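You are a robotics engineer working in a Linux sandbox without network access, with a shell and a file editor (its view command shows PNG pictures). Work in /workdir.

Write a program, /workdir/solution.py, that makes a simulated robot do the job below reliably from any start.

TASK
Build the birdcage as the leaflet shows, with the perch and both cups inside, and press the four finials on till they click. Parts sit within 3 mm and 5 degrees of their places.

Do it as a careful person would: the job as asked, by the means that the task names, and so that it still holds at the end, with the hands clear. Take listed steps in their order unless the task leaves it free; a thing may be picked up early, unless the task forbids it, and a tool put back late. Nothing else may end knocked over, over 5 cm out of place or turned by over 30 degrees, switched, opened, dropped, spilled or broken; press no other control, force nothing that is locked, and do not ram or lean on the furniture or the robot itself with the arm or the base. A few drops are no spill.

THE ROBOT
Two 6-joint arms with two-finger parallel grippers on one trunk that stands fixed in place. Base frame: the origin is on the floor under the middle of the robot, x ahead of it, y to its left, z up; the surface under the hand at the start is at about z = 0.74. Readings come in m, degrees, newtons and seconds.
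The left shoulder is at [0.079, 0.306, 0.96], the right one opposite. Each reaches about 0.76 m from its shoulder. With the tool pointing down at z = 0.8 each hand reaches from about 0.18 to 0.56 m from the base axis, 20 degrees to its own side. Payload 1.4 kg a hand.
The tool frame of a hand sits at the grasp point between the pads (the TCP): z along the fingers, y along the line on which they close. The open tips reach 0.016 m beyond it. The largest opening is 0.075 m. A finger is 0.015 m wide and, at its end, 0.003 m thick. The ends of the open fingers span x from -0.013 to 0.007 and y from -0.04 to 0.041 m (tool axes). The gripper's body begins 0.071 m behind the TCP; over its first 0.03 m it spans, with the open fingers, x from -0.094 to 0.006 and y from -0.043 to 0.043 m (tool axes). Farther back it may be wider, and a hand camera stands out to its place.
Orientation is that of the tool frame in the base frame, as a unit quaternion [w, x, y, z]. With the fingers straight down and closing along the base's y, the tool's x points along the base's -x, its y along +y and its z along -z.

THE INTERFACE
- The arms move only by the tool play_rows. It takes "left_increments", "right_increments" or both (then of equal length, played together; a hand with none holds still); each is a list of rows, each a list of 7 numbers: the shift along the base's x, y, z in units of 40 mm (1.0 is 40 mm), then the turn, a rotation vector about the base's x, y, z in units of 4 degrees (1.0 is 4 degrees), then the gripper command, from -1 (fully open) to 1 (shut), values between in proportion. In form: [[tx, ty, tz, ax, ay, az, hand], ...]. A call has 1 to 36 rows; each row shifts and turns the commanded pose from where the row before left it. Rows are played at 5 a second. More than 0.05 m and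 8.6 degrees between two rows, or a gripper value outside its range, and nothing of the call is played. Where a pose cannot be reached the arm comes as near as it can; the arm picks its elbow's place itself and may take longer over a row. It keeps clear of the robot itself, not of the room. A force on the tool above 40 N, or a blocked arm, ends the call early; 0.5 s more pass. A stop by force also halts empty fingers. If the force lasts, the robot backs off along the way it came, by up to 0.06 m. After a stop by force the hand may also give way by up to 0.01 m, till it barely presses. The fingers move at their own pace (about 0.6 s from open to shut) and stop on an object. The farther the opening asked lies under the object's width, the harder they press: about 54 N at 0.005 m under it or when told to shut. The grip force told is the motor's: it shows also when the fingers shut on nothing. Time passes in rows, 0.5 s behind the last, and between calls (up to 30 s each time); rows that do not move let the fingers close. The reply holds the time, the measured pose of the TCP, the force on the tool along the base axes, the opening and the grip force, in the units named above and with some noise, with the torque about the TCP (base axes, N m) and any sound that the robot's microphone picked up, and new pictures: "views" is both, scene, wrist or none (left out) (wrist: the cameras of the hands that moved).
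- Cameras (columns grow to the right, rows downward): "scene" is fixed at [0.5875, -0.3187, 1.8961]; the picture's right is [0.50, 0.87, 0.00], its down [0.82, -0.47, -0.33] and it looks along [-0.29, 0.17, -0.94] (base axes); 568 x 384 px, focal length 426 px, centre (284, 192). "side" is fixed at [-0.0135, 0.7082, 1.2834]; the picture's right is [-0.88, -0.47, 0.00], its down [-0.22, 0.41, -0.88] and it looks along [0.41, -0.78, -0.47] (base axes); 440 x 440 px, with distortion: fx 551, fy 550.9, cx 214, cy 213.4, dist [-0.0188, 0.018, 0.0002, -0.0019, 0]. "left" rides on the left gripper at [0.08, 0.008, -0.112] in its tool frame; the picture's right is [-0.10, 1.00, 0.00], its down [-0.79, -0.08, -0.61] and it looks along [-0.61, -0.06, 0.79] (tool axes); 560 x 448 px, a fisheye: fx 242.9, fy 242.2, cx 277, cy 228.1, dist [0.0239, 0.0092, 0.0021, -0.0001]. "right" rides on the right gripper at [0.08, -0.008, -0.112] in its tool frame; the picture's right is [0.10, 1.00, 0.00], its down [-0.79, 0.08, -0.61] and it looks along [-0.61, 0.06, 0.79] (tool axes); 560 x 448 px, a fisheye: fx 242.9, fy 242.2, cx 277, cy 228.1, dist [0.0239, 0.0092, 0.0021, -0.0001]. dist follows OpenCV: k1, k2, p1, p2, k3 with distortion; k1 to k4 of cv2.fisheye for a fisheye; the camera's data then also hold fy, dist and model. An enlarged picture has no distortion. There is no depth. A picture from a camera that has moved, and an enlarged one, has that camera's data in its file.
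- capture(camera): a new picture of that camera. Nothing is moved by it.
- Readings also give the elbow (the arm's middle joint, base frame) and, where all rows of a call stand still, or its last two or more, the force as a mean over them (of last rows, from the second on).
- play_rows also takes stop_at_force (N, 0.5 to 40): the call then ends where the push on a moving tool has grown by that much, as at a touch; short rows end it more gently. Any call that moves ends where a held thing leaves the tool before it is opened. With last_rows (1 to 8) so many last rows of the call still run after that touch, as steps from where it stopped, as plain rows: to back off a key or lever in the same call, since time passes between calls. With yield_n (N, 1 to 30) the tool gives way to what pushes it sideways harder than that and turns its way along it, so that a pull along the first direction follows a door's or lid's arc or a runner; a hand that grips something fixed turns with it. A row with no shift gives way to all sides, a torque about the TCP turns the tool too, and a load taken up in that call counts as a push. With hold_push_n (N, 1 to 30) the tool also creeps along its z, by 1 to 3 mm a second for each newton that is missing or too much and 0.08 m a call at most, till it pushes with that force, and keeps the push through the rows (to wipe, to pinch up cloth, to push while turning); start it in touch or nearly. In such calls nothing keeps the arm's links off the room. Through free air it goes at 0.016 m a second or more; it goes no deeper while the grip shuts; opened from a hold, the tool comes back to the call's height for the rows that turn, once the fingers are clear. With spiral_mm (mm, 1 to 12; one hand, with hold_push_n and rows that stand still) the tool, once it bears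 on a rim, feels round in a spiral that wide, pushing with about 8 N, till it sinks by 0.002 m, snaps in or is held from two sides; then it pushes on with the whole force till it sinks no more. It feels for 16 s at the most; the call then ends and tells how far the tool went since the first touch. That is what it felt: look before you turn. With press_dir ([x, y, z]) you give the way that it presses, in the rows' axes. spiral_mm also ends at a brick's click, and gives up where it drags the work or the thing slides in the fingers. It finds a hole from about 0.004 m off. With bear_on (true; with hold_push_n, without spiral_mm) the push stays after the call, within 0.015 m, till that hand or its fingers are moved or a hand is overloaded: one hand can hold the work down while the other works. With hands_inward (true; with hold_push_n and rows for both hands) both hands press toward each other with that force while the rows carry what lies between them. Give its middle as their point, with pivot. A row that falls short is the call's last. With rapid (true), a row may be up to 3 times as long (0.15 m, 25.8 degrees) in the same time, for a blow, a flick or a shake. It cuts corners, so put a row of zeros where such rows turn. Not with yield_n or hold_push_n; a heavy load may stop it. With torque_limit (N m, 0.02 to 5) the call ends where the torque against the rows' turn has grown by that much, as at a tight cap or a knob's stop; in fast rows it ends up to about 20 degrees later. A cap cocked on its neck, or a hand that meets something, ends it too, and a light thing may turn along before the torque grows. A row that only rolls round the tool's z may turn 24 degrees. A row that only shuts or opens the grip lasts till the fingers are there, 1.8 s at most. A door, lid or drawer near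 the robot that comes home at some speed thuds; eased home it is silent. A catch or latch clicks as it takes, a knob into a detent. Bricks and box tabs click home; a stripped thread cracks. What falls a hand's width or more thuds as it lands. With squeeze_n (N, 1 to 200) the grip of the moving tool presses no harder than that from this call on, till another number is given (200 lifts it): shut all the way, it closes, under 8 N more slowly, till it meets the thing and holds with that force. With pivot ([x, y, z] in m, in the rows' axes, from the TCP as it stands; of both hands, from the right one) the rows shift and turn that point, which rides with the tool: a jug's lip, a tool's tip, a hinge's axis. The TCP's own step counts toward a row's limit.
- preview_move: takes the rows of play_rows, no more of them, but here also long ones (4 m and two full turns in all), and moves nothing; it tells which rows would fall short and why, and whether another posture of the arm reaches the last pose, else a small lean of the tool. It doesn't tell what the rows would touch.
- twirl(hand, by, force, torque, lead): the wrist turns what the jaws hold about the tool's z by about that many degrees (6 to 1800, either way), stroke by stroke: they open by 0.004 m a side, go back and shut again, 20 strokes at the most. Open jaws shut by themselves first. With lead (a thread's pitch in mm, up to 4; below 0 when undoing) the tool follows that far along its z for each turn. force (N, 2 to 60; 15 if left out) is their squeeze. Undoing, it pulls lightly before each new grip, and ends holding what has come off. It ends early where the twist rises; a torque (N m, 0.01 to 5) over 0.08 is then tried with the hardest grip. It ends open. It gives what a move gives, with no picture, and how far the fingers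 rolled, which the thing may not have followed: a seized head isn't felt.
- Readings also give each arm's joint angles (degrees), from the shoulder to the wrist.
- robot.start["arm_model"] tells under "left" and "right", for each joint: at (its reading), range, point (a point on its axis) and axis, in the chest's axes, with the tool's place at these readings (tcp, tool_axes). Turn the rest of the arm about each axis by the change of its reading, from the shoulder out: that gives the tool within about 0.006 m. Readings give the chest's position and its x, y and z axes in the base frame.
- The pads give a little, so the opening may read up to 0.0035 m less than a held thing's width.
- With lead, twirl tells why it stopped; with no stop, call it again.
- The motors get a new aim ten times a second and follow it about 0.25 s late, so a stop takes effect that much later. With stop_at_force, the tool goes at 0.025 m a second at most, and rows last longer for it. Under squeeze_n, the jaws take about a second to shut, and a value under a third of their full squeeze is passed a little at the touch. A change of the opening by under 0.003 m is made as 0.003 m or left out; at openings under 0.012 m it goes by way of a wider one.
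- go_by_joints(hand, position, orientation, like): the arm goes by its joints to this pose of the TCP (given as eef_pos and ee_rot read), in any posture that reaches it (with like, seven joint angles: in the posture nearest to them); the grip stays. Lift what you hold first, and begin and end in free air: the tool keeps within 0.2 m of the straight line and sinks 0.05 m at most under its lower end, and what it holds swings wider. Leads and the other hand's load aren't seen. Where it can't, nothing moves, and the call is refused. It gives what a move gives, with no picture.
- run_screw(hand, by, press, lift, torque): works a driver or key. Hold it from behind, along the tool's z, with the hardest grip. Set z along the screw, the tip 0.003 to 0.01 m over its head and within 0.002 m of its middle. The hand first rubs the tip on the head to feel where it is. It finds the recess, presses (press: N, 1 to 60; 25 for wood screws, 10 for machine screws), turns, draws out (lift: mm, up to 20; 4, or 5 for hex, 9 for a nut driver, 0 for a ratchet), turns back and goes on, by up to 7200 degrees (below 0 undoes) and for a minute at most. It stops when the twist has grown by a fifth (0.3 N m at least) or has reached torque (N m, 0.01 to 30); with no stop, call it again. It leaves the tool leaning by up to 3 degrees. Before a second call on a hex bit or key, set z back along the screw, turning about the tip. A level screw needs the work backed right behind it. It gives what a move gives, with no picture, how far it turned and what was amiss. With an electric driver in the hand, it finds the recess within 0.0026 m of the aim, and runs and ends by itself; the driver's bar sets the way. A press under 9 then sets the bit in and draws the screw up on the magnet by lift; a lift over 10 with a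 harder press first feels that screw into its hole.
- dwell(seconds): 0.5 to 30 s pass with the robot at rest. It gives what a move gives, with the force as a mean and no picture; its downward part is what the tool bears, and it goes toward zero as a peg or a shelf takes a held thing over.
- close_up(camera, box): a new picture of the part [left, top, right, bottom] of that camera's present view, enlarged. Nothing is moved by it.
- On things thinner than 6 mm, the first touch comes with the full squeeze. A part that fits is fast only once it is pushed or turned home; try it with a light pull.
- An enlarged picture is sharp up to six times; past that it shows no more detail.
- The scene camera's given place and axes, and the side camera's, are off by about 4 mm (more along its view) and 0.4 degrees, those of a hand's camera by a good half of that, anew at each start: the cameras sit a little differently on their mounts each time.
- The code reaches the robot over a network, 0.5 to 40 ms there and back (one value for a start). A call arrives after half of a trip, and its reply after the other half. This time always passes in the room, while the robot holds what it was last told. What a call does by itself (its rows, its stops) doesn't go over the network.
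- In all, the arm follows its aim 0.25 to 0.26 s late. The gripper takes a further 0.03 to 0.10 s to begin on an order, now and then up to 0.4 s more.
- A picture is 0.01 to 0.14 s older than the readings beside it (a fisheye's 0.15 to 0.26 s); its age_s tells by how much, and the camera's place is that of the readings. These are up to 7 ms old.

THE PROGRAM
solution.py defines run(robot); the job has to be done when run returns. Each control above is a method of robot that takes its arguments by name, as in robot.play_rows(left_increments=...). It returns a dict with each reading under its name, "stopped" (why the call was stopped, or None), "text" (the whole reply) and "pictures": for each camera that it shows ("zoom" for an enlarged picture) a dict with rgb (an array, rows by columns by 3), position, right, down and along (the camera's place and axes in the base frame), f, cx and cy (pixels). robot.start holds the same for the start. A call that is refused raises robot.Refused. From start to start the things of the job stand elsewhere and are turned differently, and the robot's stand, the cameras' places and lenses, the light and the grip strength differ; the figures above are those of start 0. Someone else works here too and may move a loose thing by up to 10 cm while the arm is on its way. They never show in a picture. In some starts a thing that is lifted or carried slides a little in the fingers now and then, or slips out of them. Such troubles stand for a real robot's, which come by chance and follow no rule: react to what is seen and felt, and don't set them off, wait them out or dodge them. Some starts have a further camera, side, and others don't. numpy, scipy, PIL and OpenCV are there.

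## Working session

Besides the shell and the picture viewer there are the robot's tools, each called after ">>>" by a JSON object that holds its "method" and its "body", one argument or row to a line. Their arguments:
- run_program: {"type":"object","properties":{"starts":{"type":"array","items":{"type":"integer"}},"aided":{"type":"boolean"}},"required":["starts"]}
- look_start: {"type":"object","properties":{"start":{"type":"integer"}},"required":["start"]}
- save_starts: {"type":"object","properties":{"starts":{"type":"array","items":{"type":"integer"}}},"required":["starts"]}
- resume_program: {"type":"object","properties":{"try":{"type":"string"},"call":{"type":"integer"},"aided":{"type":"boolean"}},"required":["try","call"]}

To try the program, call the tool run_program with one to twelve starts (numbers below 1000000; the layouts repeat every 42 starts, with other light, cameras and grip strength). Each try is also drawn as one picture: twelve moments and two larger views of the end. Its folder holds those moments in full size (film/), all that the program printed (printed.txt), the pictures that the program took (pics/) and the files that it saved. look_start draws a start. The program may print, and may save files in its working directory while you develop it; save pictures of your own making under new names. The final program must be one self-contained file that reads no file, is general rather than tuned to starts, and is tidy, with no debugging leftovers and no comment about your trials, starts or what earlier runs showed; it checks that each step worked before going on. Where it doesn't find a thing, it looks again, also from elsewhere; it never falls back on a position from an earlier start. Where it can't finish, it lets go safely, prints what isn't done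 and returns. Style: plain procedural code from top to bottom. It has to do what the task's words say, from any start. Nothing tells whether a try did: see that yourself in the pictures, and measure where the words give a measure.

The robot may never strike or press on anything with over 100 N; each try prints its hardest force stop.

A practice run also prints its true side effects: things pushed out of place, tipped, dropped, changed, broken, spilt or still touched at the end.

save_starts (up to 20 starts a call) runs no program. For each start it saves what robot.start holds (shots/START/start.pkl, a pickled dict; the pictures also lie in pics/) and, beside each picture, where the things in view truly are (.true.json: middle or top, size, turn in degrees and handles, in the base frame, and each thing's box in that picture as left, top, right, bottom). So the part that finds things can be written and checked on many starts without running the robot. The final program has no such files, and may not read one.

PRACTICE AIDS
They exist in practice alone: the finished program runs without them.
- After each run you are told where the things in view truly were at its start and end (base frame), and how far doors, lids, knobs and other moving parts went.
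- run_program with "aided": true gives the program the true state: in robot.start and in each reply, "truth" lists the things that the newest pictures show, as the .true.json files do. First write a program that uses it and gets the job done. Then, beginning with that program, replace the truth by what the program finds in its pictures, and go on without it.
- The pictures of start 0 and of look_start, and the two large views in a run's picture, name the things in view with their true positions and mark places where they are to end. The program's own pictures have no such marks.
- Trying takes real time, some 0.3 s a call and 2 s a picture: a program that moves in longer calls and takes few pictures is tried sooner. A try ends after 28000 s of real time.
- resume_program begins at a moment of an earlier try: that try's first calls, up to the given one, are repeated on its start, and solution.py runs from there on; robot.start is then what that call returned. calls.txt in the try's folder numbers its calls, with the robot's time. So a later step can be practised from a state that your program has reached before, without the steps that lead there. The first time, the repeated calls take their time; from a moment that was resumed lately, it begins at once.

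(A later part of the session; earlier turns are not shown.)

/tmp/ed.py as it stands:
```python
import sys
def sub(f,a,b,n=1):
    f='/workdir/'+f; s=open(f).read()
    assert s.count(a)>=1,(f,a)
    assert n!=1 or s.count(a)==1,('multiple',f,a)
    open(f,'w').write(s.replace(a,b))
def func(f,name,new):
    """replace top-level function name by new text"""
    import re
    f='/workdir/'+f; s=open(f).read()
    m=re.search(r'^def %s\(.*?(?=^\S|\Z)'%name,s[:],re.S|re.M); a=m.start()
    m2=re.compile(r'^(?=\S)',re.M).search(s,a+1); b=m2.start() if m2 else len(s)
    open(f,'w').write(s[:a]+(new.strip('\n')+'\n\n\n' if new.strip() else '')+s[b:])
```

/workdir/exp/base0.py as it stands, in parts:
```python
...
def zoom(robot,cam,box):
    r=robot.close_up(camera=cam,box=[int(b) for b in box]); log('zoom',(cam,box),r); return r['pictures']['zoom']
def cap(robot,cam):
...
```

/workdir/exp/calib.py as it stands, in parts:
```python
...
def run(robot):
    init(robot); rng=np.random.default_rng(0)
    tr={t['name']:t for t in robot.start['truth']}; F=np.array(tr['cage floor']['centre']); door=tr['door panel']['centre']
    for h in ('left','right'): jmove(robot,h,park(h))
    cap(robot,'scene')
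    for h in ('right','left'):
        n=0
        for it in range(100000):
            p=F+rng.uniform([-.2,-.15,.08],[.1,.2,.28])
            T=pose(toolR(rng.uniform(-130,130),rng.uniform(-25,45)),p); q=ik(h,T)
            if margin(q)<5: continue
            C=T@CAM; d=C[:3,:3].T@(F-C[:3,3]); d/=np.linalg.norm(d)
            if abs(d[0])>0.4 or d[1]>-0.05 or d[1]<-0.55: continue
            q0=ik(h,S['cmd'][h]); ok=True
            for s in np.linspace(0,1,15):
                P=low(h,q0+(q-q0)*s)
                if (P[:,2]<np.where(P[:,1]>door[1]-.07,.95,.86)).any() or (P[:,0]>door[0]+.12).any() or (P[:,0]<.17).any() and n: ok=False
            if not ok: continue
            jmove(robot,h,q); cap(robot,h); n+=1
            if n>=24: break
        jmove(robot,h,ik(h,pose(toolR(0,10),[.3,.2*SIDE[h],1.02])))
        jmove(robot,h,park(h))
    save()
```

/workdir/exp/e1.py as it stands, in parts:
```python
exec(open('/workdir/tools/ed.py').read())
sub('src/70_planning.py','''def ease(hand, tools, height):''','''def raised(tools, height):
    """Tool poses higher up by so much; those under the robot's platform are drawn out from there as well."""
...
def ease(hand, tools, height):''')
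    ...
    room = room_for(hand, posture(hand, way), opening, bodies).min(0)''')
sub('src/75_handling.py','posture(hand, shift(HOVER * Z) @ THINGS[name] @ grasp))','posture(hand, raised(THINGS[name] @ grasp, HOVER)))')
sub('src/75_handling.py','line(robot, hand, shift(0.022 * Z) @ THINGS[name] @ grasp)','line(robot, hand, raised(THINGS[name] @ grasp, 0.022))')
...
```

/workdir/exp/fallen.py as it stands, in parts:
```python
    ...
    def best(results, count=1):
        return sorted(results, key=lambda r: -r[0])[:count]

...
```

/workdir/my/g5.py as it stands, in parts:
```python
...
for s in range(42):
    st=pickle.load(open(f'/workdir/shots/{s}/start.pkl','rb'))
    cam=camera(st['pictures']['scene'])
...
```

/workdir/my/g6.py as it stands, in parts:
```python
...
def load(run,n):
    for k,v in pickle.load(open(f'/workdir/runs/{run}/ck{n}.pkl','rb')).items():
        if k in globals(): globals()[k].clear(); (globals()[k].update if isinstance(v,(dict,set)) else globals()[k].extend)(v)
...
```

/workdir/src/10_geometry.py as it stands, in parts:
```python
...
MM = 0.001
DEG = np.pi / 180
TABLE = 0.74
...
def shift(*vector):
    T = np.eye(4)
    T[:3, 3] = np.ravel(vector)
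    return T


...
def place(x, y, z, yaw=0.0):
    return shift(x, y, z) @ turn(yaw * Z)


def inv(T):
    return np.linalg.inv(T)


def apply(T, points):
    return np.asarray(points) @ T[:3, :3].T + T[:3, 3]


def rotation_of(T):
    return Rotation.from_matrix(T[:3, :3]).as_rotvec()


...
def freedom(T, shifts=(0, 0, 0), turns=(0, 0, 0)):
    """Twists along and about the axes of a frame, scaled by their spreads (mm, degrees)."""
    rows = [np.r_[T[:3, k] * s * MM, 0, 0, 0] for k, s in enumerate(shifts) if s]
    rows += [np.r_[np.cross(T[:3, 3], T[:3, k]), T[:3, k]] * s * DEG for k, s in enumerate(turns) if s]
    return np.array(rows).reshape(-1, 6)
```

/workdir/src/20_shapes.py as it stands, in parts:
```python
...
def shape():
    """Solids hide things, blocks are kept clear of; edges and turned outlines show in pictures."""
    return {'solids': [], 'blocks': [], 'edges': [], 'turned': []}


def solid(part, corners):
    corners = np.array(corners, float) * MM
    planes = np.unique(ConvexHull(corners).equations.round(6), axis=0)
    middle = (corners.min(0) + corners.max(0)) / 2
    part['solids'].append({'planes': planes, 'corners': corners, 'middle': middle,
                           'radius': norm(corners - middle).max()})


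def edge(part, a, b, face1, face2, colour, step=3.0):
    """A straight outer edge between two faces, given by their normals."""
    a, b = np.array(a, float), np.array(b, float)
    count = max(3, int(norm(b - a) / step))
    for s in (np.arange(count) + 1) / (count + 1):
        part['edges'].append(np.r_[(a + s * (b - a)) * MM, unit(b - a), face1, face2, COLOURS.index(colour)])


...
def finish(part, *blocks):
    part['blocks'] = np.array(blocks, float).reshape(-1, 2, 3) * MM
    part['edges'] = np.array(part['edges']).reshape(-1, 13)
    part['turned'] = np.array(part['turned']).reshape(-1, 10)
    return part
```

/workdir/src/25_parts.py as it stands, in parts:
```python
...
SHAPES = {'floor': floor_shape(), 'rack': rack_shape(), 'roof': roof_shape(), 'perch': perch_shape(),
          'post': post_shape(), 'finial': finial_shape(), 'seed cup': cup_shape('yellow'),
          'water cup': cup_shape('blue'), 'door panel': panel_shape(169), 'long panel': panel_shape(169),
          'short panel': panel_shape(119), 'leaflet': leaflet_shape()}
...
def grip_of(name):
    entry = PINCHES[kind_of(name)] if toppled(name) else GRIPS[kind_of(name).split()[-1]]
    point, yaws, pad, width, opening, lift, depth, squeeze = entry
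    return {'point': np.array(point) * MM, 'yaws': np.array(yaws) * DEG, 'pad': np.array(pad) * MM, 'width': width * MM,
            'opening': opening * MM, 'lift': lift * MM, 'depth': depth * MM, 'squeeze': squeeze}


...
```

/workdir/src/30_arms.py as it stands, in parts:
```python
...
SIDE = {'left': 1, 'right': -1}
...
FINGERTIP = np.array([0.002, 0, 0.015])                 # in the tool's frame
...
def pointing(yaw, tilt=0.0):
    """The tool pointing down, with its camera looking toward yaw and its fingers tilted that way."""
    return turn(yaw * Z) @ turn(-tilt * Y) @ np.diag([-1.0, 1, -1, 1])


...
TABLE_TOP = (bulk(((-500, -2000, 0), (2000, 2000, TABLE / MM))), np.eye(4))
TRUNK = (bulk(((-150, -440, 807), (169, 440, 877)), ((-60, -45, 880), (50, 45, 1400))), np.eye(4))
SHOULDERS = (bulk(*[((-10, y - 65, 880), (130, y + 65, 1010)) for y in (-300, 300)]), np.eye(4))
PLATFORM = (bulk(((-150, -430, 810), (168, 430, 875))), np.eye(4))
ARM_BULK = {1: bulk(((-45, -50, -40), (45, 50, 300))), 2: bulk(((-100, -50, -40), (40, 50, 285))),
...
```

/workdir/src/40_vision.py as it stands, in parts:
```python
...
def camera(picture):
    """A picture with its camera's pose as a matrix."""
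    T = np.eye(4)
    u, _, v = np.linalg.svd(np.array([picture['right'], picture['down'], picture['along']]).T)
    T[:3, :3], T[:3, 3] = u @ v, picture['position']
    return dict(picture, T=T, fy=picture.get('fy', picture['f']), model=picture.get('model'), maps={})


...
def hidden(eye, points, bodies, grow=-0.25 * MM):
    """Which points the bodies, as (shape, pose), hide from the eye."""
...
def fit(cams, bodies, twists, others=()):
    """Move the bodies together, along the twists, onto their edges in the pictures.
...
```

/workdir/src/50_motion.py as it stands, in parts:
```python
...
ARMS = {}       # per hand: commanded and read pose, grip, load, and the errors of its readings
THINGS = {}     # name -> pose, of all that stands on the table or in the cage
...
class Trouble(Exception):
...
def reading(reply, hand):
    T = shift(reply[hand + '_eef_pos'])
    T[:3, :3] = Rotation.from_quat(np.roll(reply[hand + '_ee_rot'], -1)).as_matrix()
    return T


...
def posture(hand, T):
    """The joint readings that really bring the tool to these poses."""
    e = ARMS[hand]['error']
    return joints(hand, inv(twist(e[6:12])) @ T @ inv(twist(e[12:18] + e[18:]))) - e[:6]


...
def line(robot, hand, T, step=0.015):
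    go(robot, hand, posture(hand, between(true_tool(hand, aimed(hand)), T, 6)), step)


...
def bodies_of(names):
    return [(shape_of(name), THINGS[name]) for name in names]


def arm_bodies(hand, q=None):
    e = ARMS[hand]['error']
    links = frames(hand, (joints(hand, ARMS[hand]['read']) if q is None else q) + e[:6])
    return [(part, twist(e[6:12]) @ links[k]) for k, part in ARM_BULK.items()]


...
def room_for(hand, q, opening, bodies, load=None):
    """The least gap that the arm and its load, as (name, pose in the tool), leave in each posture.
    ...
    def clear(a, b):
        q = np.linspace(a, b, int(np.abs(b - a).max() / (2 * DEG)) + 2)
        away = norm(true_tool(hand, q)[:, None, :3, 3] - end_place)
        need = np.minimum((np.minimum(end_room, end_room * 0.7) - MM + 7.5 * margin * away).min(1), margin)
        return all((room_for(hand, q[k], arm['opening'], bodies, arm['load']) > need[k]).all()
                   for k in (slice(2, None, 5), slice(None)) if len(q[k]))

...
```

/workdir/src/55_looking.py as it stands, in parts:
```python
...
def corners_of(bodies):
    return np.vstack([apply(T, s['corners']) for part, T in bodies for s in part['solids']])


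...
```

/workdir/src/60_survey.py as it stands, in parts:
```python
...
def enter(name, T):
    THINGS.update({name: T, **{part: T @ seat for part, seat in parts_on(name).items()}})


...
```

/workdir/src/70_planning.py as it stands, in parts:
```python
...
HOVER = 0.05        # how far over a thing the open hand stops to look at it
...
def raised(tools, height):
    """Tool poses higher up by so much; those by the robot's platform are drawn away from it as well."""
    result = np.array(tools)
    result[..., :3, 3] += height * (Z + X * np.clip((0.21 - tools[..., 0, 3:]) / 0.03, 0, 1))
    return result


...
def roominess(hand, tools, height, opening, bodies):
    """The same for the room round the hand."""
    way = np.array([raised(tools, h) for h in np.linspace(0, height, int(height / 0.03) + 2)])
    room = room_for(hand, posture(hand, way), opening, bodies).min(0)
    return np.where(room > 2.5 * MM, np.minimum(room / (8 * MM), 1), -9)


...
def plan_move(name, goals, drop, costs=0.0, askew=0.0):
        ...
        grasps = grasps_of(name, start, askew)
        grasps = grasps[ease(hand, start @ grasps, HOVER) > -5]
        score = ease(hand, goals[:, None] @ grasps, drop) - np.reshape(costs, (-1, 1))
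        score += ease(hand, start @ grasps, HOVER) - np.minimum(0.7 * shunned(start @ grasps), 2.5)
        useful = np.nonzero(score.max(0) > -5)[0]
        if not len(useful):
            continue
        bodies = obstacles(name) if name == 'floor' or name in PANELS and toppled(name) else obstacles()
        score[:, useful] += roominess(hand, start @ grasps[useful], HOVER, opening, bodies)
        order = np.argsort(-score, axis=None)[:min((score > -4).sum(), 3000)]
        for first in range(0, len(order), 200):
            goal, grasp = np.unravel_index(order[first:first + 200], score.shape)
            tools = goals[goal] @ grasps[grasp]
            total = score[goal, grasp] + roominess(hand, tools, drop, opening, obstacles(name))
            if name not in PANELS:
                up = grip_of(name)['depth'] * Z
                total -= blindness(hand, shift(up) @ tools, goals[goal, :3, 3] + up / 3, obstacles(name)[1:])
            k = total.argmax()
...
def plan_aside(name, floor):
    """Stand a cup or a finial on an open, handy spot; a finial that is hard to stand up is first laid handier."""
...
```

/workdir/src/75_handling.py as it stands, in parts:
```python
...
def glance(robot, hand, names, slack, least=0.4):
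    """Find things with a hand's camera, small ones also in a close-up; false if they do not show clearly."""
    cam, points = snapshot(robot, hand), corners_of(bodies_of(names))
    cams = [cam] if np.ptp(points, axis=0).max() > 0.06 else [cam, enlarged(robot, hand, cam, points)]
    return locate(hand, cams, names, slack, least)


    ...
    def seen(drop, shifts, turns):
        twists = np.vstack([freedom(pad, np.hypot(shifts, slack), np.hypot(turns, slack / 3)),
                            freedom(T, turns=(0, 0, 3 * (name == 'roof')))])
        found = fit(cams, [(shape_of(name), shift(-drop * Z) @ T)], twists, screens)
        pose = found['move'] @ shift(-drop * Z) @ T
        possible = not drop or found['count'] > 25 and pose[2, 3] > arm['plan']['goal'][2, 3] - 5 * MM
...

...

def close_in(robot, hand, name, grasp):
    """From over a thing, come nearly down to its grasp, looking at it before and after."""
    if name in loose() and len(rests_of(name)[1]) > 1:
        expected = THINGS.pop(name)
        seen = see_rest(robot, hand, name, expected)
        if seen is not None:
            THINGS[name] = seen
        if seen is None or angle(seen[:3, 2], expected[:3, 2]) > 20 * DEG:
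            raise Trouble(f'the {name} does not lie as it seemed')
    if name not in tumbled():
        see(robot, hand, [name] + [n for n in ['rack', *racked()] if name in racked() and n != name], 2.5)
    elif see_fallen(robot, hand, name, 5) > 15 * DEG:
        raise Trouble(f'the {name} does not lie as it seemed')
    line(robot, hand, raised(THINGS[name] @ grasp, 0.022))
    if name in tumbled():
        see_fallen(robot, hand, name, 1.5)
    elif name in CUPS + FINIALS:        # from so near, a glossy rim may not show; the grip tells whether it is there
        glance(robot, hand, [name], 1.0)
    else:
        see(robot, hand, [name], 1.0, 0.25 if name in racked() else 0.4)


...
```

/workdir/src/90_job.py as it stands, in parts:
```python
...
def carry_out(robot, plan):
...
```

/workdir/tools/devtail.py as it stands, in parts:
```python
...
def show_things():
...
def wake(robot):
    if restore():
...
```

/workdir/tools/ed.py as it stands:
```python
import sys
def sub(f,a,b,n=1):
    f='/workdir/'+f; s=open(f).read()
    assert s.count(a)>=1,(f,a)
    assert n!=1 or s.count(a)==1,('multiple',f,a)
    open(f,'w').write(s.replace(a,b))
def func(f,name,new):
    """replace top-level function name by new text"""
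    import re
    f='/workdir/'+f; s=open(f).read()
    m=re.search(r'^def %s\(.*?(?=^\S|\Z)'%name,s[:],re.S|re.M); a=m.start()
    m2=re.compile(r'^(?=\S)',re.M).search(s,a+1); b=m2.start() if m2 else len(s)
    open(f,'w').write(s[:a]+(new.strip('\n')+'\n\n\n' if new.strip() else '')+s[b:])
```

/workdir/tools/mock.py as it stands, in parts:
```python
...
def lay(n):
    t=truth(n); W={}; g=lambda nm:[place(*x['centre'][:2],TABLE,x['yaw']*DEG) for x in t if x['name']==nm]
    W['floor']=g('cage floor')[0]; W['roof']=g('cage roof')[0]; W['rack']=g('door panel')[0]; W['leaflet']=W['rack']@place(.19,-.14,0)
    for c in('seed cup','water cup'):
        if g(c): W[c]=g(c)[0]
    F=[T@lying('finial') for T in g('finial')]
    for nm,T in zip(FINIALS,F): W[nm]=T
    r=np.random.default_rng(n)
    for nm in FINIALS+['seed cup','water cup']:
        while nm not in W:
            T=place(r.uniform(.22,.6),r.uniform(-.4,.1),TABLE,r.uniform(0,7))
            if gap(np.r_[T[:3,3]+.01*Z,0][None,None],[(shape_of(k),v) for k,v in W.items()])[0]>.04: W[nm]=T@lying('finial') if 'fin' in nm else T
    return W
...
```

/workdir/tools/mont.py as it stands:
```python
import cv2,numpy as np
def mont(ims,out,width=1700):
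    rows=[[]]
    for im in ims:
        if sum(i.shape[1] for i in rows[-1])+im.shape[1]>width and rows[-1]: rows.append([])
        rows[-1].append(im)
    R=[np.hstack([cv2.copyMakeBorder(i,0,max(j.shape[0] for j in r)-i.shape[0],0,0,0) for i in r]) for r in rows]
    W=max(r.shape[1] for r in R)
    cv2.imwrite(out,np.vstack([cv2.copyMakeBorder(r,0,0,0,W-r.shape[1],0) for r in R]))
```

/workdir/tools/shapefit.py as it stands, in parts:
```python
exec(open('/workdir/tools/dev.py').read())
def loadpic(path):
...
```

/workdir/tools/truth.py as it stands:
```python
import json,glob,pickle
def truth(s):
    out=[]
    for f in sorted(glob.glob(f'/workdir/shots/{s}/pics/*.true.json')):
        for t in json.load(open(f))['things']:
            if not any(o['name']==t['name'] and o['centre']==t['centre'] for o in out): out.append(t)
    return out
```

View /workdir/my/a.png

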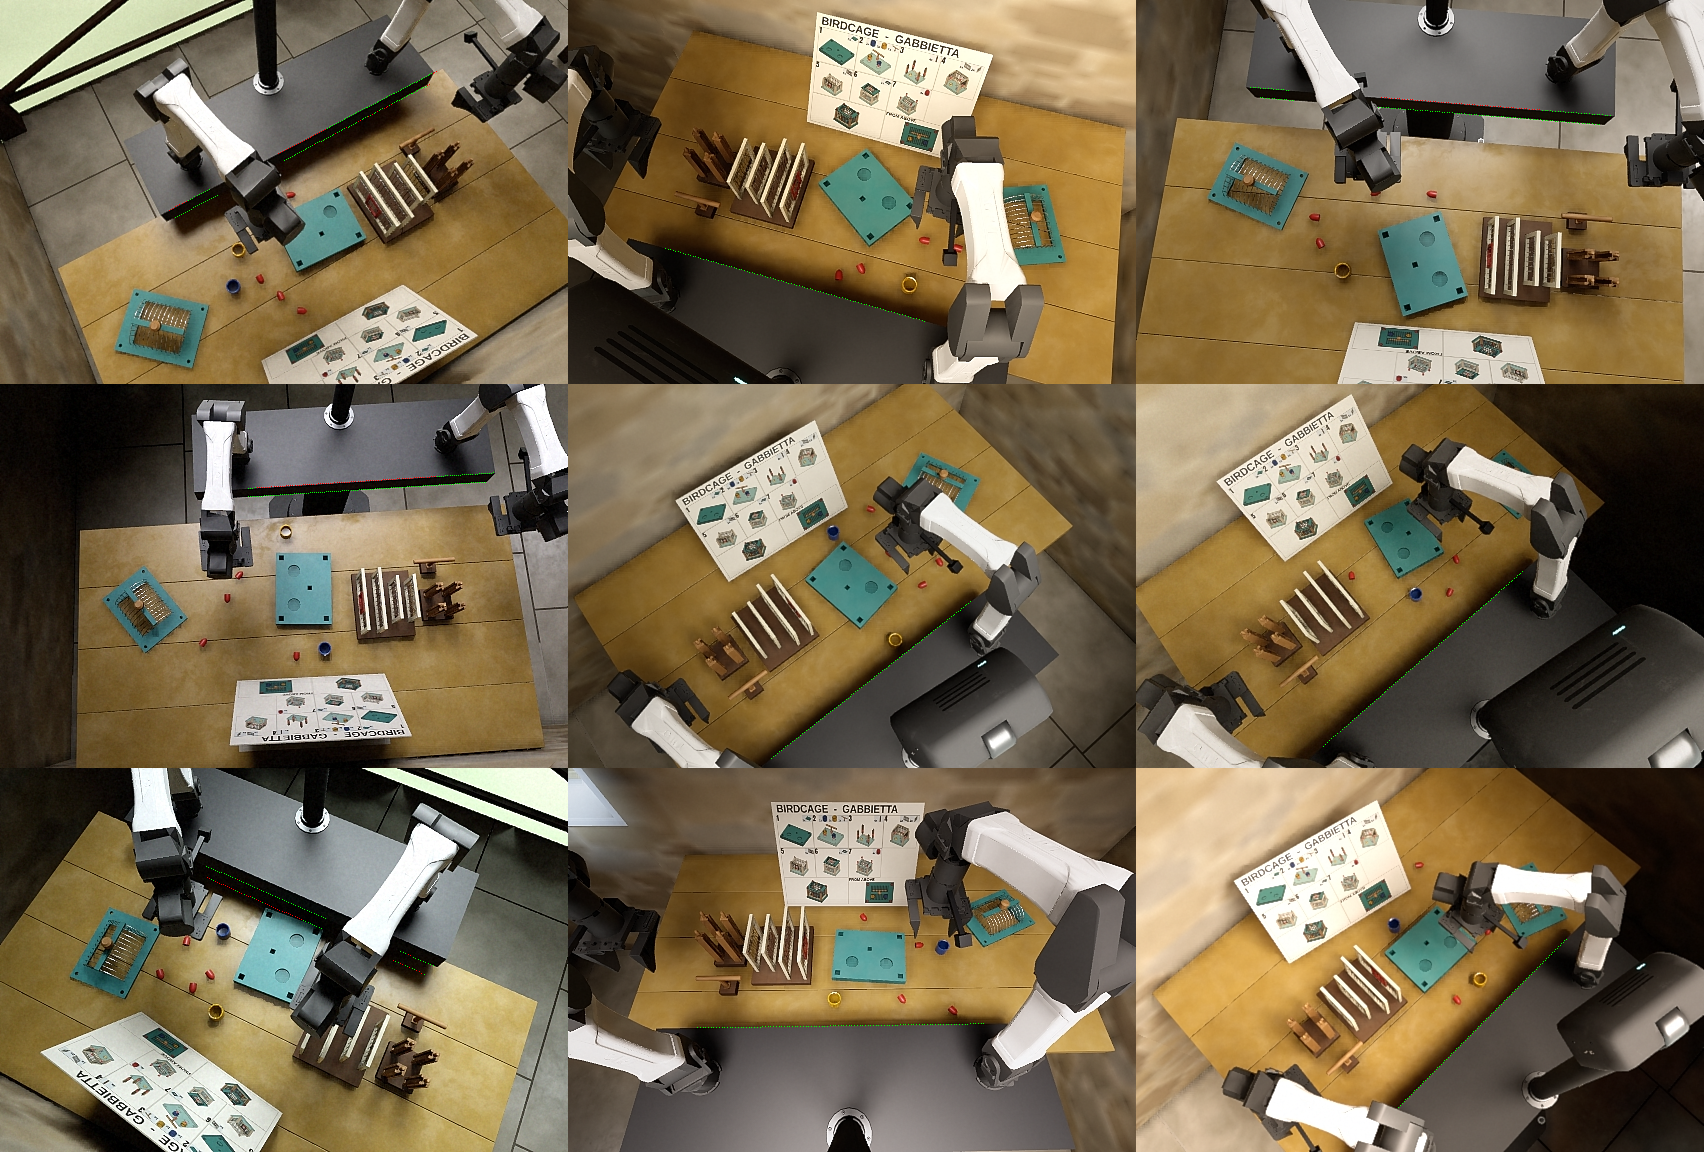

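```bash
cd /workdir; cat > my/u2.py <<'EOF'
exec(open('/workdir/tools/dev.py').read())
def mk(z,up):
    rim=shape(); solid(rim,[(x,y,zz) for x in (100,168) for y in (-430,430) for zz in (810,875)])
    edge(rim,(168,-420,z),(168,420,z),up*Z,X,'black',6); return finish(rim)
for s in range(0,46):
    st=pickle.load(open(f'shots/{s}/start.pkl','rb'))
    for hand in SIDE:
        T = reading(st, hand); ARMS[hand]={'read':T,'error':np.zeros(24)}
    cam=dict(camera(st['pictures']['scene']),screens=arm_bodies('left')+arm_bodies('right'))
    front=cam['T'][0,3]>.168
    rim=mk(810,-1) if front else mk(875,1)
    f=fit([cam],[(rim,np.eye(4))],freedom(shift(.168,0,.85),(10,0,0),(0,0,.4)))
    tt={t['name']:t for t in truth(s)}
    out=f"{s:2d} {'F' if front else 'B'} cam {cam['T'][0,3]:.2f} {cam['T'][2,3]:.2f} share {f['share']:.2f} n{f['count']} dx {apply(f['move'],np.array([.168,0,.85]))[0]/MM-168:5.1f}"
    t=tt['cage floor']; best=[]
    for a in (0,180):
        fl=place(*t['centre'][:2],TABLE,(t['yaw']+a)*DEG)
        g=fit([cam],[(SHAPES['floor'],fl)],freedom(fl,(10,10,0),(0,0,1))); best.append((g['share'],(g['move']@fl-fl)[0,3]/MM))
    sh,e=max(best)
    print(out,f"floor {e:5.1f} ({sh:.2f}) diff {apply(f['move'],np.array([.168,fl[1,3],.85]))[0]/MM-168-e:5.1f}")
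EOF
python3 my/u2.py | sort -k2,2 -k4,4n
```

```text
21 B cam -0.08 2.16 share 0.35 n99 dx -12.2 floor -15.2 (0.92) diff   4.6
11 B cam -0.07 2.17 share 0.57 n100 dx   7.5 floor   0.1 (0.99) diff   7.6
30 B cam -0.05 2.12 share 0.62 n102 dx   9.8 floor  -6.0 (0.92) diff  16.0
43 B cam -0.05 2.16 share 0.64 n104 dx  12.6 floor   3.6 (0.97) diff   8.6
 9 B cam -0.02 2.20 share 0.53 n109 dx  14.9 floor   7.9 (0.97) diff   7.8
19 B cam -0.00 2.18 share 0.58 n112 dx   2.7 floor  -9.5 (0.99) diff  11.2
31 B cam -0.00 1.86 share 0.58 n103 dx   0.8 floor  -5.2 (0.87) diff   5.9
44 B cam 0.00 2.19 share 0.83 n99 dx  -5.0 floor   1.0 (0.93) diff  -5.8
 4 B cam 0.02 2.18 share 0.67 n110 dx   3.8 floor  -8.5 (0.95) diff  13.3
 7 B cam 0.02 1.48 share 0.63 n107 dx  -6.2 floor   2.9 (0.94) diff  -9.1
23 B cam 0.02 1.48 share 0.99 n107 dx  -9.9 floor  -0.5 (0.91) diff  -8.6
41 B cam 0.02 1.86 share 0.73 n113 dx   9.4 floor   3.6 (0.98) diff   5.8
10 B cam 0.03 1.80 share 0.98 n108 dx  -6.2 floor   0.5 (0.91) diff  -6.7
 1 B cam 0.04 1.83 share 0.98 n99 dx -14.8 floor  -7.5 (0.88) diff  -7.2
 8 B cam 0.06 2.16 share 0.63 n103 dx  -6.9 floor  -2.1 (0.85) diff  -4.8
27 B cam 0.06 2.17 share 0.98 n101 dx  28.7 floor  -3.1 (0.99) diff  32.0
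22 B cam 0.07 1.82 share 0.55 n115 dx   5.3 floor  -5.8 (0.94) diff  10.9
 5 B cam 0.09 1.85 share 0.95 n110 dx   0.4 floor   6.4 (0.83) diff  -5.7
35 B cam 0.09 2.20 share 0.81 n110 dx  -6.2 floor   1.5 (0.99) diff  -7.7
42 B cam 0.09 1.87 share 0.91 n97 dx -19.0 floor -10.6 (0.92) diff  -8.0
45 B cam 0.09 1.88 share 0.85 n110 dx  28.3 floor  -3.8 (0.96) diff  31.9
18 B cam 0.10 2.23 share 0.80 n113 dx  28.6 floor  -9.3 (0.96) diff  38.1
37 B cam 0.11 1.89 share 0.68 n117 dx  22.0 floor   5.4 (0.99) diff  16.4
14 B cam 0.13 1.91 share 0.74 n111 dx   3.3 floor   8.0 (0.96) diff  -5.0
17 B cam 0.13 1.83 share 0.84 n116 dx  -8.8 floor  -4.8 (0.91) diff  -4.0
32 B cam 0.15 1.89 share 0.55 n108 dx  11.1 floor -10.8 (0.96) diff  21.6
29 B cam 0.16 1.85 share 0.80 n122 dx  -5.6 floor  -1.7 (0.99) diff  -3.9
20 F cam 0.18 1.84 share 0.00 n0 dx   0.0 floor   0.6 (0.96) diff  -0.6
38 F cam 0.20 2.19 share 0.00 n0 dx   0.0 floor  -1.5 (0.95) diff   1.5
12 F cam 0.22 1.85 share 0.00 n0 dx   0.0 floor  -4.5 (0.98) diff   4.5
25 F cam 0.22 1.85 share 0.00 n0 dx   0.0 floor   4.8 (0.98) diff  -4.8
39 F cam 0.24 1.85 share 0.00 n0 dx   0.0 floor  -0.4 (0.89) diff   0.4
34 F cam 0.25 1.91 share 0.00 n0 dx   0.0 floor   8.9 (0.97) diff  -8.9
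40 F cam 0.52 1.92 share 1.00 n114 dx  -6.0 floor  -6.3 (0.96) diff   0.3
13 F cam 0.54 1.87 share 0.80 n70 dx   2.7 floor   2.8 (0.94) diff   0.2
15 F cam 0.54 1.93 share 1.00 n102 dx  -7.8 floor  -8.3 (0.97) diff   0.7
 2 F cam 0.56 1.88 share 1.00 n106 dx   5.0 floor   3.5 (0.98) diff   1.4
16 F cam 0.56 1.88 share 0.54 n97 dx  40.0 floor -11.9 (0.99) diff  51.5
28 F cam 0.56 1.93 share 0.99 n112 dx   1.1 floor   1.4 (0.98) diff  -0.8
 0 F cam 0.59 1.90 share 0.81 n106 dx   4.7 floor   3.1 (0.81) diff   1.7
 6 F cam 0.60 1.78 share 0.89 n71 dx  -3.0 floor  -4.0 (0.97) diff   1.0
33 F cam 0.60 1.82 share 0.90 n87 dx  -2.0 floor  -5.1 (0.91) diff   3.0
24 F cam 0.62 2.17 share 0.54 n71 dx  42.0 floor  -5.1 (0.84) diff  47.3
36 F cam 0.68 2.19 share 0.89 n79 dx   2.5 floor   2.1 (0.92) diff   0.4
26 F cam 0.71 2.18 share 0.96 n104 dx   7.3 floor   5.3 (0.93) diff   1.9
 3 F cam 0.73 2.27 share 1.00 n119 dx -10.4 floor -10.7 (0.88) diff   0.2
```

```bash
cd /workdir; cat > my/u3.py <<'EOF'
exec(open('/workdir/tools/dev.py').read())
def mk(x,z,up):
    rim=shape(); solid(rim,[(xx,y,zz) for xx in (100,110) for y in (-430,430) for zz in (820,825)])
    edge(rim,(x,-300,z),(x,300,z),up*Z,X,'black',4); return finish(rim)
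rows={1:[],-1:[]}
for s in (44,7,23,10,1,8,5,35,42,14,17,29,20,38,12,25,39,34,40,13,15,2,28,0,6,33,36,26,3,16,24):
    st=pickle.load(open(f'shots/{s}/start.pkl','rb'))
    for hand in SIDE:
        T = reading(st, hand); ARMS[hand]={'read':T,'error':np.zeros(24)}
    cam=dict(camera(st['pictures']['scene']),screens=arm_bodies('left')+arm_bodies('right'))
    tt={t['name']:t for t in truth(s)}
    P=lambda t:place(*t['centre'][:2],TABLE,t['yaw']*DEG)
    THINGS.clear(); enter('rack',P(tt['door panel'])); enter('floor',P(tt['cage floor'])); enter('roof',P(tt['cage roof']))
    g=fit([cam],bodies_of(THINGS),freedom(cam['T'],(4,4,7),(.4,.4,.4)))
    cam['T']=inv(g['move'])@cam['T']; c=cam['T'][:3,3]; out=f"{s} cam {c[0]:.2f} {c[2]:.2f} {g['share']:.2f}"
    for up,z in ((1,856),(-1,797)):
        if up<0 and c[0]<.4: continue
        f=fit([cam],[(mk(164,z,up),np.eye(4))],freedom(shift(.168,0,.85),(1.5,0,0),(0,0,.1)))
        x=apply(f['move'],np.array([.164,0,.85]))[0]; k=(c[0]-x)/(c[2]-z*MM)
        out+=f" | {f['share']:.2f} {x/MM:.1f}"
        if f['share']>.4: rows[up].append((1,-k,x-k*z*MM))
    print(out)
for up,r in rows.items():
    r=np.array(r); sol=np.linalg.lstsq(r[:,:2],r[:,2],rcond=None)[0]; print(up,sol,((r[:,:2]@sol-r[:,2])/MM).std())
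EOF
python3 my/u3.py
```

```text
Traceback (most recent call last):
  File "/workdir/my/u3.py", line 13, in <module>
    THINGS.clear(); enter('rack',P(tt['door panel'])); enter('floor',P(tt['cage floor'])); enter('roof',P(tt['cage roof']))
                    ~~~~~^^^^^^^^^^^^^^^^^^^^^^^^^^^^
  File "/workdir/src/60_survey.py", line 92, in enter
    THINGS.update({name: T, **{part: T @ seat for part, seat in parts_on(name).items()}})
                                                                ~~~~~~~~^^^^^^
  File "/workdir/src/60_survey.py", line 88, in parts_on
    return {'rack': {part: IN_RACK[part] for part in racked()}, 'floor': PLACED}.get(name, {})
                                                     ~~~~~~^^
  File "/workdir/src/60_survey.py", line 145, in racked
    return [name for name in IN_RACK if name not in [*PLACED, *FALLEN, *in_hand()]]
                                                                        ~~~~~~~^^
  File "/workdir/src/60_survey.py", line 140, in in_hand
    return [arm['load'][0] for arm in ARMS.values() if arm['load']]
                                                       ~~~^^^^^^^^
KeyError: 'load'
```

```bash
cd /workdir; sed -i "s/'error':np.zeros(24)}/'error':np.zeros(24),'load':None}/" my/u3.py; python3 my/u3.py
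```

```text
44 cam 0.01 2.18 0.74 | 0.60 166.9
7 cam 0.02 1.49 0.76 | 0.59 163.8
23 cam 0.02 1.49 0.75 | 0.99 163.7
10 cam 0.03 1.81 0.76 | 0.98 163.5
1 cam 0.04 1.82 0.70 | 0.98 163.0
8 cam 0.06 2.16 0.81 | 0.60 164.5
5 cam 0.09 1.85 0.81 | 0.95 163.7
35 cam 0.09 2.19 0.82 | 0.78 163.1
42 cam 0.10 1.85 0.63 | 0.92 164.4
14 cam 0.13 1.91 0.71 | 0.70 163.4
17 cam 0.13 1.83 0.79 | 0.81 163.4
29 cam 0.16 1.85 0.76 | 0.71 165.6
20 cam 0.18 1.84 0.72 | 0.87 163.7
38 cam 0.20 2.19 0.85 | 0.27 168.0
12 cam 0.22 1.85 0.85 | 0.41 166.3
25 cam 0.22 1.85 0.76 | 0.63 166.3
39 cam 0.24 1.85 0.69 | 0.67 167.1
34 cam 0.25 1.91 0.74 | 0.66 166.9
40 cam 0.52 1.92 0.80 | 0.26 163.2 | 1.00 162.5
13 cam 0.54 1.87 0.82 | 0.69 167.7 | 0.77 163.6
15 cam 0.54 1.94 0.82 | 0.33 162.7 | 0.99 162.8
2 cam 0.56 1.89 0.84 | 0.29 162.7 | 0.99 163.6
28 cam 0.56 1.94 0.80 | 0.29 163.1 | 0.99 162.5
0 cam 0.59 1.90 0.72 | 0.45 163.4 | 0.72 164.0
6 cam 0.60 1.78 0.76 | 0.25 162.6 | 0.93 164.0
33 cam 0.60 1.82 0.78 | 0.41 162.6 | 0.93 164.4
36 cam 0.68 2.19 0.75 | 0.25 162.8 | 0.91 164.0
26 cam 0.71 2.18 0.63 | 0.55 163.5 | 0.95 164.8
3 cam 0.74 2.27 0.77 | 0.32 162.7 | 1.00 163.6
16 cam 0.56 1.88 0.84 | 0.28 162.9 | 0.81 163.7
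24 cam 0.63 2.18 0.59 | 0.33 164.0 | 0.89 164.7
1 [0.1646 0.8554] 1.5711231159196093
-1 [0.1599 0.7867] 0.6068123164454815
```

```bash
cd /workdir; python3 - <<'EOF'
exec(open('/workdir/tools/ed.py').read())
sub('src/30_arms.py',"((-150, -440, 807), (169, 440, 877)), ((-60, -45, 880), (50, 45, 1400))","((-150, -440, 794), (169, 440, 860)), ((-60, -45, 860), (50, 45, 1400))")
sub('src/30_arms.py',"(-10, y - 65, 880)","(-10, y - 65, 860)")
sub('src/30_arms.py',"((-150, -430, 810), (168, 430, 875))","((-150, -430, 797), (164, 430, 856))")
EOF
cat > my/u1.py <<'EOF'
exec(open('/workdir/my/g6.py').read().split("if __name__")[0])
load('041_start191',1008)
name='finial 4'; op=grip_of(name)['opening']+0.011
for y in (-.45,-.365,-.3,-.2,-.1,0):
 for x in (.125,.135,.145,.16):
  out=f'{x} {y}'
  for askew in (MM,4*MM):
    hand='right'; p=np.array([x,y,.749])
    keys=[(a,float(t)) for a in range(0,360,15) for t in np.arange(-48,-10,1.5)]
    tools=np.array([shift(p+[3*MM,0,askew])@pointing(a*DEG,t*DEG)@shift(4*MM*Z-FINGERTIP) for a,t in keys])
    e=ease(hand,tools,HOVER); ok=np.nonzero(e>-5)[0]
    way=np.array([raised(tools[ok],h) for h in np.linspace(0,HOVER,3)])
    room=room_for(hand,posture(hand,way),op,[TABLE_TOP,TRUNK]).min(0)
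    k=room.argmax(); good=[keys[j][1] for j in ok[room>2.5*MM]]
    out+=f' | {keys[ok[k]]} {room[k]/MM:.1f} n{len(good)} {min(good,default=0)}..{max(good,default=0)}'
  print(out)
EOF
python3 my/u1.py; grep -l "robot itself\|itself" runs/0*/dev.txt 2>/dev/null | head; grep -h "itself" runs/0*/dev.txt | cut -c1-260 | head -5; cat exp/cups.py; cat tools/build.sh
```

```text
0.125 -0.45 | (285, -24.0) 7.7 n64 -37.5..-10.5 | (285, -31.5) 8.7 n67 -39.0..-10.5
0.135 -0.45 | (285, -18.0) 9.0 n75 -37.5..-10.5 | (285, -27.0) 10.0 n77 -39.0..-10.5
0.145 -0.45 | (285, -15.0) 9.5 n123 -37.5..-10.5 | (300, -22.5) 11.0 n125 -39.0..-10.5
0.16 -0.45 | (300, -13.5) 10.1 n160 -37.5..-10.5 | (300, -13.5) 13.1 n169 -39.0..-10.5
0.125 -0.365 | (0, -42.0) -4.3 n0 0..0 | (0, -43.5) -5.4 n0 0..0
0.135 -0.365 | (0, -39.0) 0.1 n0 0..0 | (0, -40.5) 0.6 n0 0..0
0.145 -0.365 | (0, -36.0) 5.0 n4 -37.5..-33.0 | (0, -39.0) 5.1 n3 -39.0..-36.0
0.16 -0.365 | (0, -30.0) 6.3 n22 -37.5..-27.0 | (0, -30.0) 9.3 n26 -39.0..-28.5
0.125 -0.3 | (0, -42.0) -4.3 n0 0..0 | (0, -43.5) -5.4 n0 0..0
0.135 -0.3 | (0, -39.0) 0.1 n0 0..0 | (0, -40.5) 0.6 n0 0..0
0.145 -0.3 | (0, -36.0) 5.0 n3 -37.5..-34.5 | (0, -39.0) 5.1 n3 -39.0..-36.0
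0.16 -0.3 | (0, -30.0) 6.3 n22 -37.5..-27.0 | (0, -31.5) 9.0 n26 -39.0..-28.5
0.125 -0.2 | (0, -42.0) -4.3 n0 0..0 | (0, -43.5) -5.4 n0 0..0
0.135 -0.2 | (0, -39.0) 0.1 n0 0..0 | (0, -40.5) 0.6 n0 0..0
0.145 -0.2 | (0, -36.0) 5.0 n5 -37.5..-31.5 | (0, -39.0) 5.1 n3 -39.0..-36.0
0.16 -0.2 | (0, -24.0) 7.7 n31 -37.5..-16.5 | (0, -27.0) 9.7 n33 -39.0..-18.0
0.125 -0.1 | (0, -42.0) -4.3 n0 0..0 | (0, -43.5) -5.4 n0 0..0
0.135 -0.1 | (0, -39.0) 0.1 n0 0..0 | (0, -40.5) 0.6 n0 0..0
0.145 -0.1 | (0, -36.0) 5.0 n5 -37.5..-31.5 | (0, -39.0) 5.1 n3 -39.0..-36.0
0.16 -0.1 | (0, -24.0) 7.7 n31 -37.5..-16.5 | (0, -27.0) 9.7 n33 -39.0..-18.0
0.125 0 | (0, -42.0) -4.3 n0 0..0 | (0, -43.5) -5.4 n0 0..0
0.135 0 | (0, -39.0) 0.1 n0 0..0 | (0, -40.5) 0.6 n0 0..0
0.145 0 | (0, -36.0) 5.0 n5 -37.5..-31.5 | (0, -39.0) 5.1 n3 -39.0..-36.0
0.16 0 | (0, -24.0) 7.7 n28 -37.5..-16.5 | (0, -27.0) 9.7 n27 -39.0..-18.0
def run(robot):
    wake(robot)
    persist(robot, add_one, CUPS)
    show_things()
#!/bin/bash
# build.sh -> final solution.py ; build.sh dev [exp.py [RUN CALL]] -> with recorder (experiment's run, checkpoint embedded)
cd /workdir
if [ "$1" = dev ]; then cat src/*.py $2 tools/devtail.py > solution.py
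  if [ -n "$3" ]; then echo "SAVED_AT = $4; SAVED = '$(base64 -w0 runs/$3/ck$4.pkl)'" >> solution.py; fi
else cat src/*.py | python3 -c "import sys;print(sys.stdin.read().rstrip())" > solution.py; fi
python3 -c "import ast;ast.parse(open('/workdir/solution.py').read())"; wc -l solution.py
```

```bash
cd /workdir; python3 - <<'EOF'
exec(open('/workdir/tools/ed.py').read())
sub('src/70_planning.py',"np.clip((0.21 - tools[..., 0, 3:]) / 0.03, 0, 1))","np.clip((0.21 - tools[..., 0, 3:]) / 0.03, 0, 2))")
sub('src/70_planning.py',"""    To nip it askew, whichever way it lies, the hand opens wider.\"\"\"""","""    To nip it askew, whichever way it lies, the hand opens wider. How deep a thing lies under the platform is known
    only roughly, so at a pinch the nip is given the benefit of that doubt.\"\"\"""")
sub('src/70_planning.py',"""        score[:, useful] += roominess(hand, start @ grasps[useful], HOVER, opening, bodies)
""","""        score[:, useful] += np.max([roominess(hand, start @ grasps[useful], HOVER, opening,
                                              [TABLE_TOP, (TRUNK[0], shift(-0.007 * k * X)), *bodies[2:]]) - k
                                    for k in range(4 if askew else 1)], 0)
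""")
sub('src/75_handling.py',"""    \"\"\"Come down on a thing, grip it and lift it. What the platform hides is taken where it was last seen.\"\"\"""","""    \"\"\"Come down on a thing, grip it and lift it. Of what lies under the platform, a glimpse has to do.\"\"\"""")
sub('src/75_handling.py',"""        close_in(robot, hand, name, grasp)
    line(""","""        close_in(robot, hand, name, grasp)
    else:
        glance(robot, hand, [name], 4, 0.5)
    line(""")
EOF
cat > my/u4.py <<'EOF'
exec(open('/workdir/my/g6.py').read().split("if __name__")[0])
load('041_start191',190)
name='finial 4'; T0=THINGS[name].copy(); goal=place(.32,-.02,TABLE)
for dx,dy in ((0,0),(-.006,0),(.012,0),(.02,.07),(0,.15),(0.01,.3),(.01,.5)):
    THINGS[name]=shift(dx,dy,0)@T0; t=time.time(); p=plan_aside(name,goal)
    if not p: print(dx,dy,None); continue
    T=THINGS[name]@p['grasp']; h=p['hand']; cam=(raised(T,HOVER)@ARMS[h]['mount'])[:3,3]
    print(dx,dy,h,round(p['score'],2),T[:3,3].round(3),T[:3,2].round(2),(posture(h,T)/DEG).round(),'hidden',hidden(cam,corners_of(bodies_of([name])),[PLATFORM]).mean().round(2),round(time.time()-t))
EOF
python3 my/u4.py; cat > exp/under.py <<'EOF'
def run(robot):
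    wake(robot)
    hand = 'right'
    with open('guard.txt', 'w') as f:
        for y in (-0.366, -0.2):
            for tilt in (-37.5, -25):
                for x in (0.16, 0.15, 0.14, 0.13, 0.12, 0.11):
                    T = shift(x + 0.003, y, 0.75) @ pointing(0, tilt * DEG) @ shift(4 * MM * Z - FINGERTIP)
                    rows, A = [], ARMS[hand]['aim']
                    for B in (raised(T, 0.1), raised(T, 0.02), T):
                        rows.append([*((B - A)[:3, 3] / 0.04), *(rotation_of(B @ inv(A)) / (4 * DEG)), -0.1]); A = B
                    r = robot.preview_move(right_increments=np.array(rows).tolist())
                    print(y, tilt, x, r['text'][:300].replace('\n', ' '), file=f)
    for k in range(2):
        plan = plan_aside('finial 4', place(.32, -.02, TABLE))
        carry_out(robot, plan)
    show_things()
EOF
tools/build.sh dev exp/under.py 041_start191 190
```

```text
0 0 right -0.3 [ 0.144 -0.365  0.758] [-0.61 -0.   -0.79] [-13.  42. 131.  45. -11. -11.] hidden 0.35 2
-0.006 0 None
0.012 0 right 1.3 [ 0.156 -0.365  0.758] [-0.57 -0.   -0.82] [-13.  40. 130.  45. -10. -12.] hidden 0.15 2
0.02 0.07 right 1.49 [ 0.164 -0.295  0.758] [-0.52 -0.   -0.85] [  4.  37. 133.  43.  -1.   2.] hidden 0.08 2
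0 0.15 right -0.25 [ 0.144 -0.215  0.758] [-0.61 -0.   -0.79] [ 22.  43. 129.  46.  11.  17.] hidden 0.35 3
0.01 0.3 right 0.8 [ 0.154 -0.065  0.758] [-0.54 -0.   -0.84] [ 47.  47. 109.  50.  21.  41.] hidden 0.21 4
0.01 0.5 None
2517 solution.py
```

>>> {"method": "resume_program", "body": {
  "try": "041_start191",
  "call": 190
}}

```text
start 191: the program ran to its end; ended at 367 s after 68 calls; force stops 0; side effects: none; picture: runs/042_start191/film.png
truly, at the start (base frame, m): cage floor middle [0.382, -0.165, 0.752], turned -87.0 degrees; grooved post middle [0.387, 0.371, 0.829], turned -90.0 degrees; grooved post middle [0.443, 0.371, 0.829], turned -90.0 degrees; grooved post middle [0.387, 0.319, 0.829], turned -90.0 degrees; grooved post middle [0.443, 0.319, 0.829], turned -90.0 degrees; perch middle [0.3, 0.335, 0.787], turned -90.0 degrees; seed cup middle [0.337, 0.05, 0.756], turned -41.0 degrees; water cup middle [0.491, -0.013, 0.756], turned -5.0 degrees; short panel middle [0.405, 0.259, 0.81], turned 0.0 degrees; short panel middle [0.405, 0.213, 0.81], turned 0.0 degrees; long plain panel middle [0.405, 0.167, 0.81], turned 0.0 degrees; door panel middle [0.405, 0.121, 0.81], turned 0.0 degrees; cage roof middle [0.504, -0.448, 0.78], turned -59.0 degrees; finial middle [0.553, -0.05, 0.749], turned 117.0 degrees; finial middle [0.185, -0.286, 0.749], turned -176.0 degrees; finial middle [0.55, -0.145, 0.749], turned -70.0 degrees
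truly, at the end (base frame, m): cage floor middle [0.384, -0.152, 0.752], turned -90.0 degrees; grooved post middle [0.387, 0.371, 0.829], turned -90.0 degrees; grooved post middle [0.443, 0.371, 0.829], turned -90.0 degrees; grooved post middle [0.387, 0.319, 0.829], turned -90.0 degrees; grooved post middle [0.443, 0.319, 0.829], turned -90.0 degrees; perch middle [0.3, 0.335, 0.787], turned -90.0 degrees; seed cup middle [0.337, 0.05, 0.756], turned -41.0 degrees; water cup middle [0.491, -0.013, 0.756], turned -5.0 degrees; short panel middle [0.405, 0.259, 0.81], turned 0.0 degrees; short panel middle [0.405, 0.213, 0.81], turned 0.0 degrees; long plain panel middle [0.405, 0.167, 0.81], turned 0.0 degrees; door panel middle [0.405, 0.121, 0.81], turned 0.0 degrees; cage roof middle [0.504, -0.448, 0.78], turned -59.0 degrees; finial middle [0.527, 0.446, 0.752], turned 121.0 degrees; finial middle [0.254, -0.516, 0.752], turned -99.0 degrees; finial middle [0.332, -0.356, 0.752], turned -105.0 degrees
clock 367.2 calls 258 cpu 7
```

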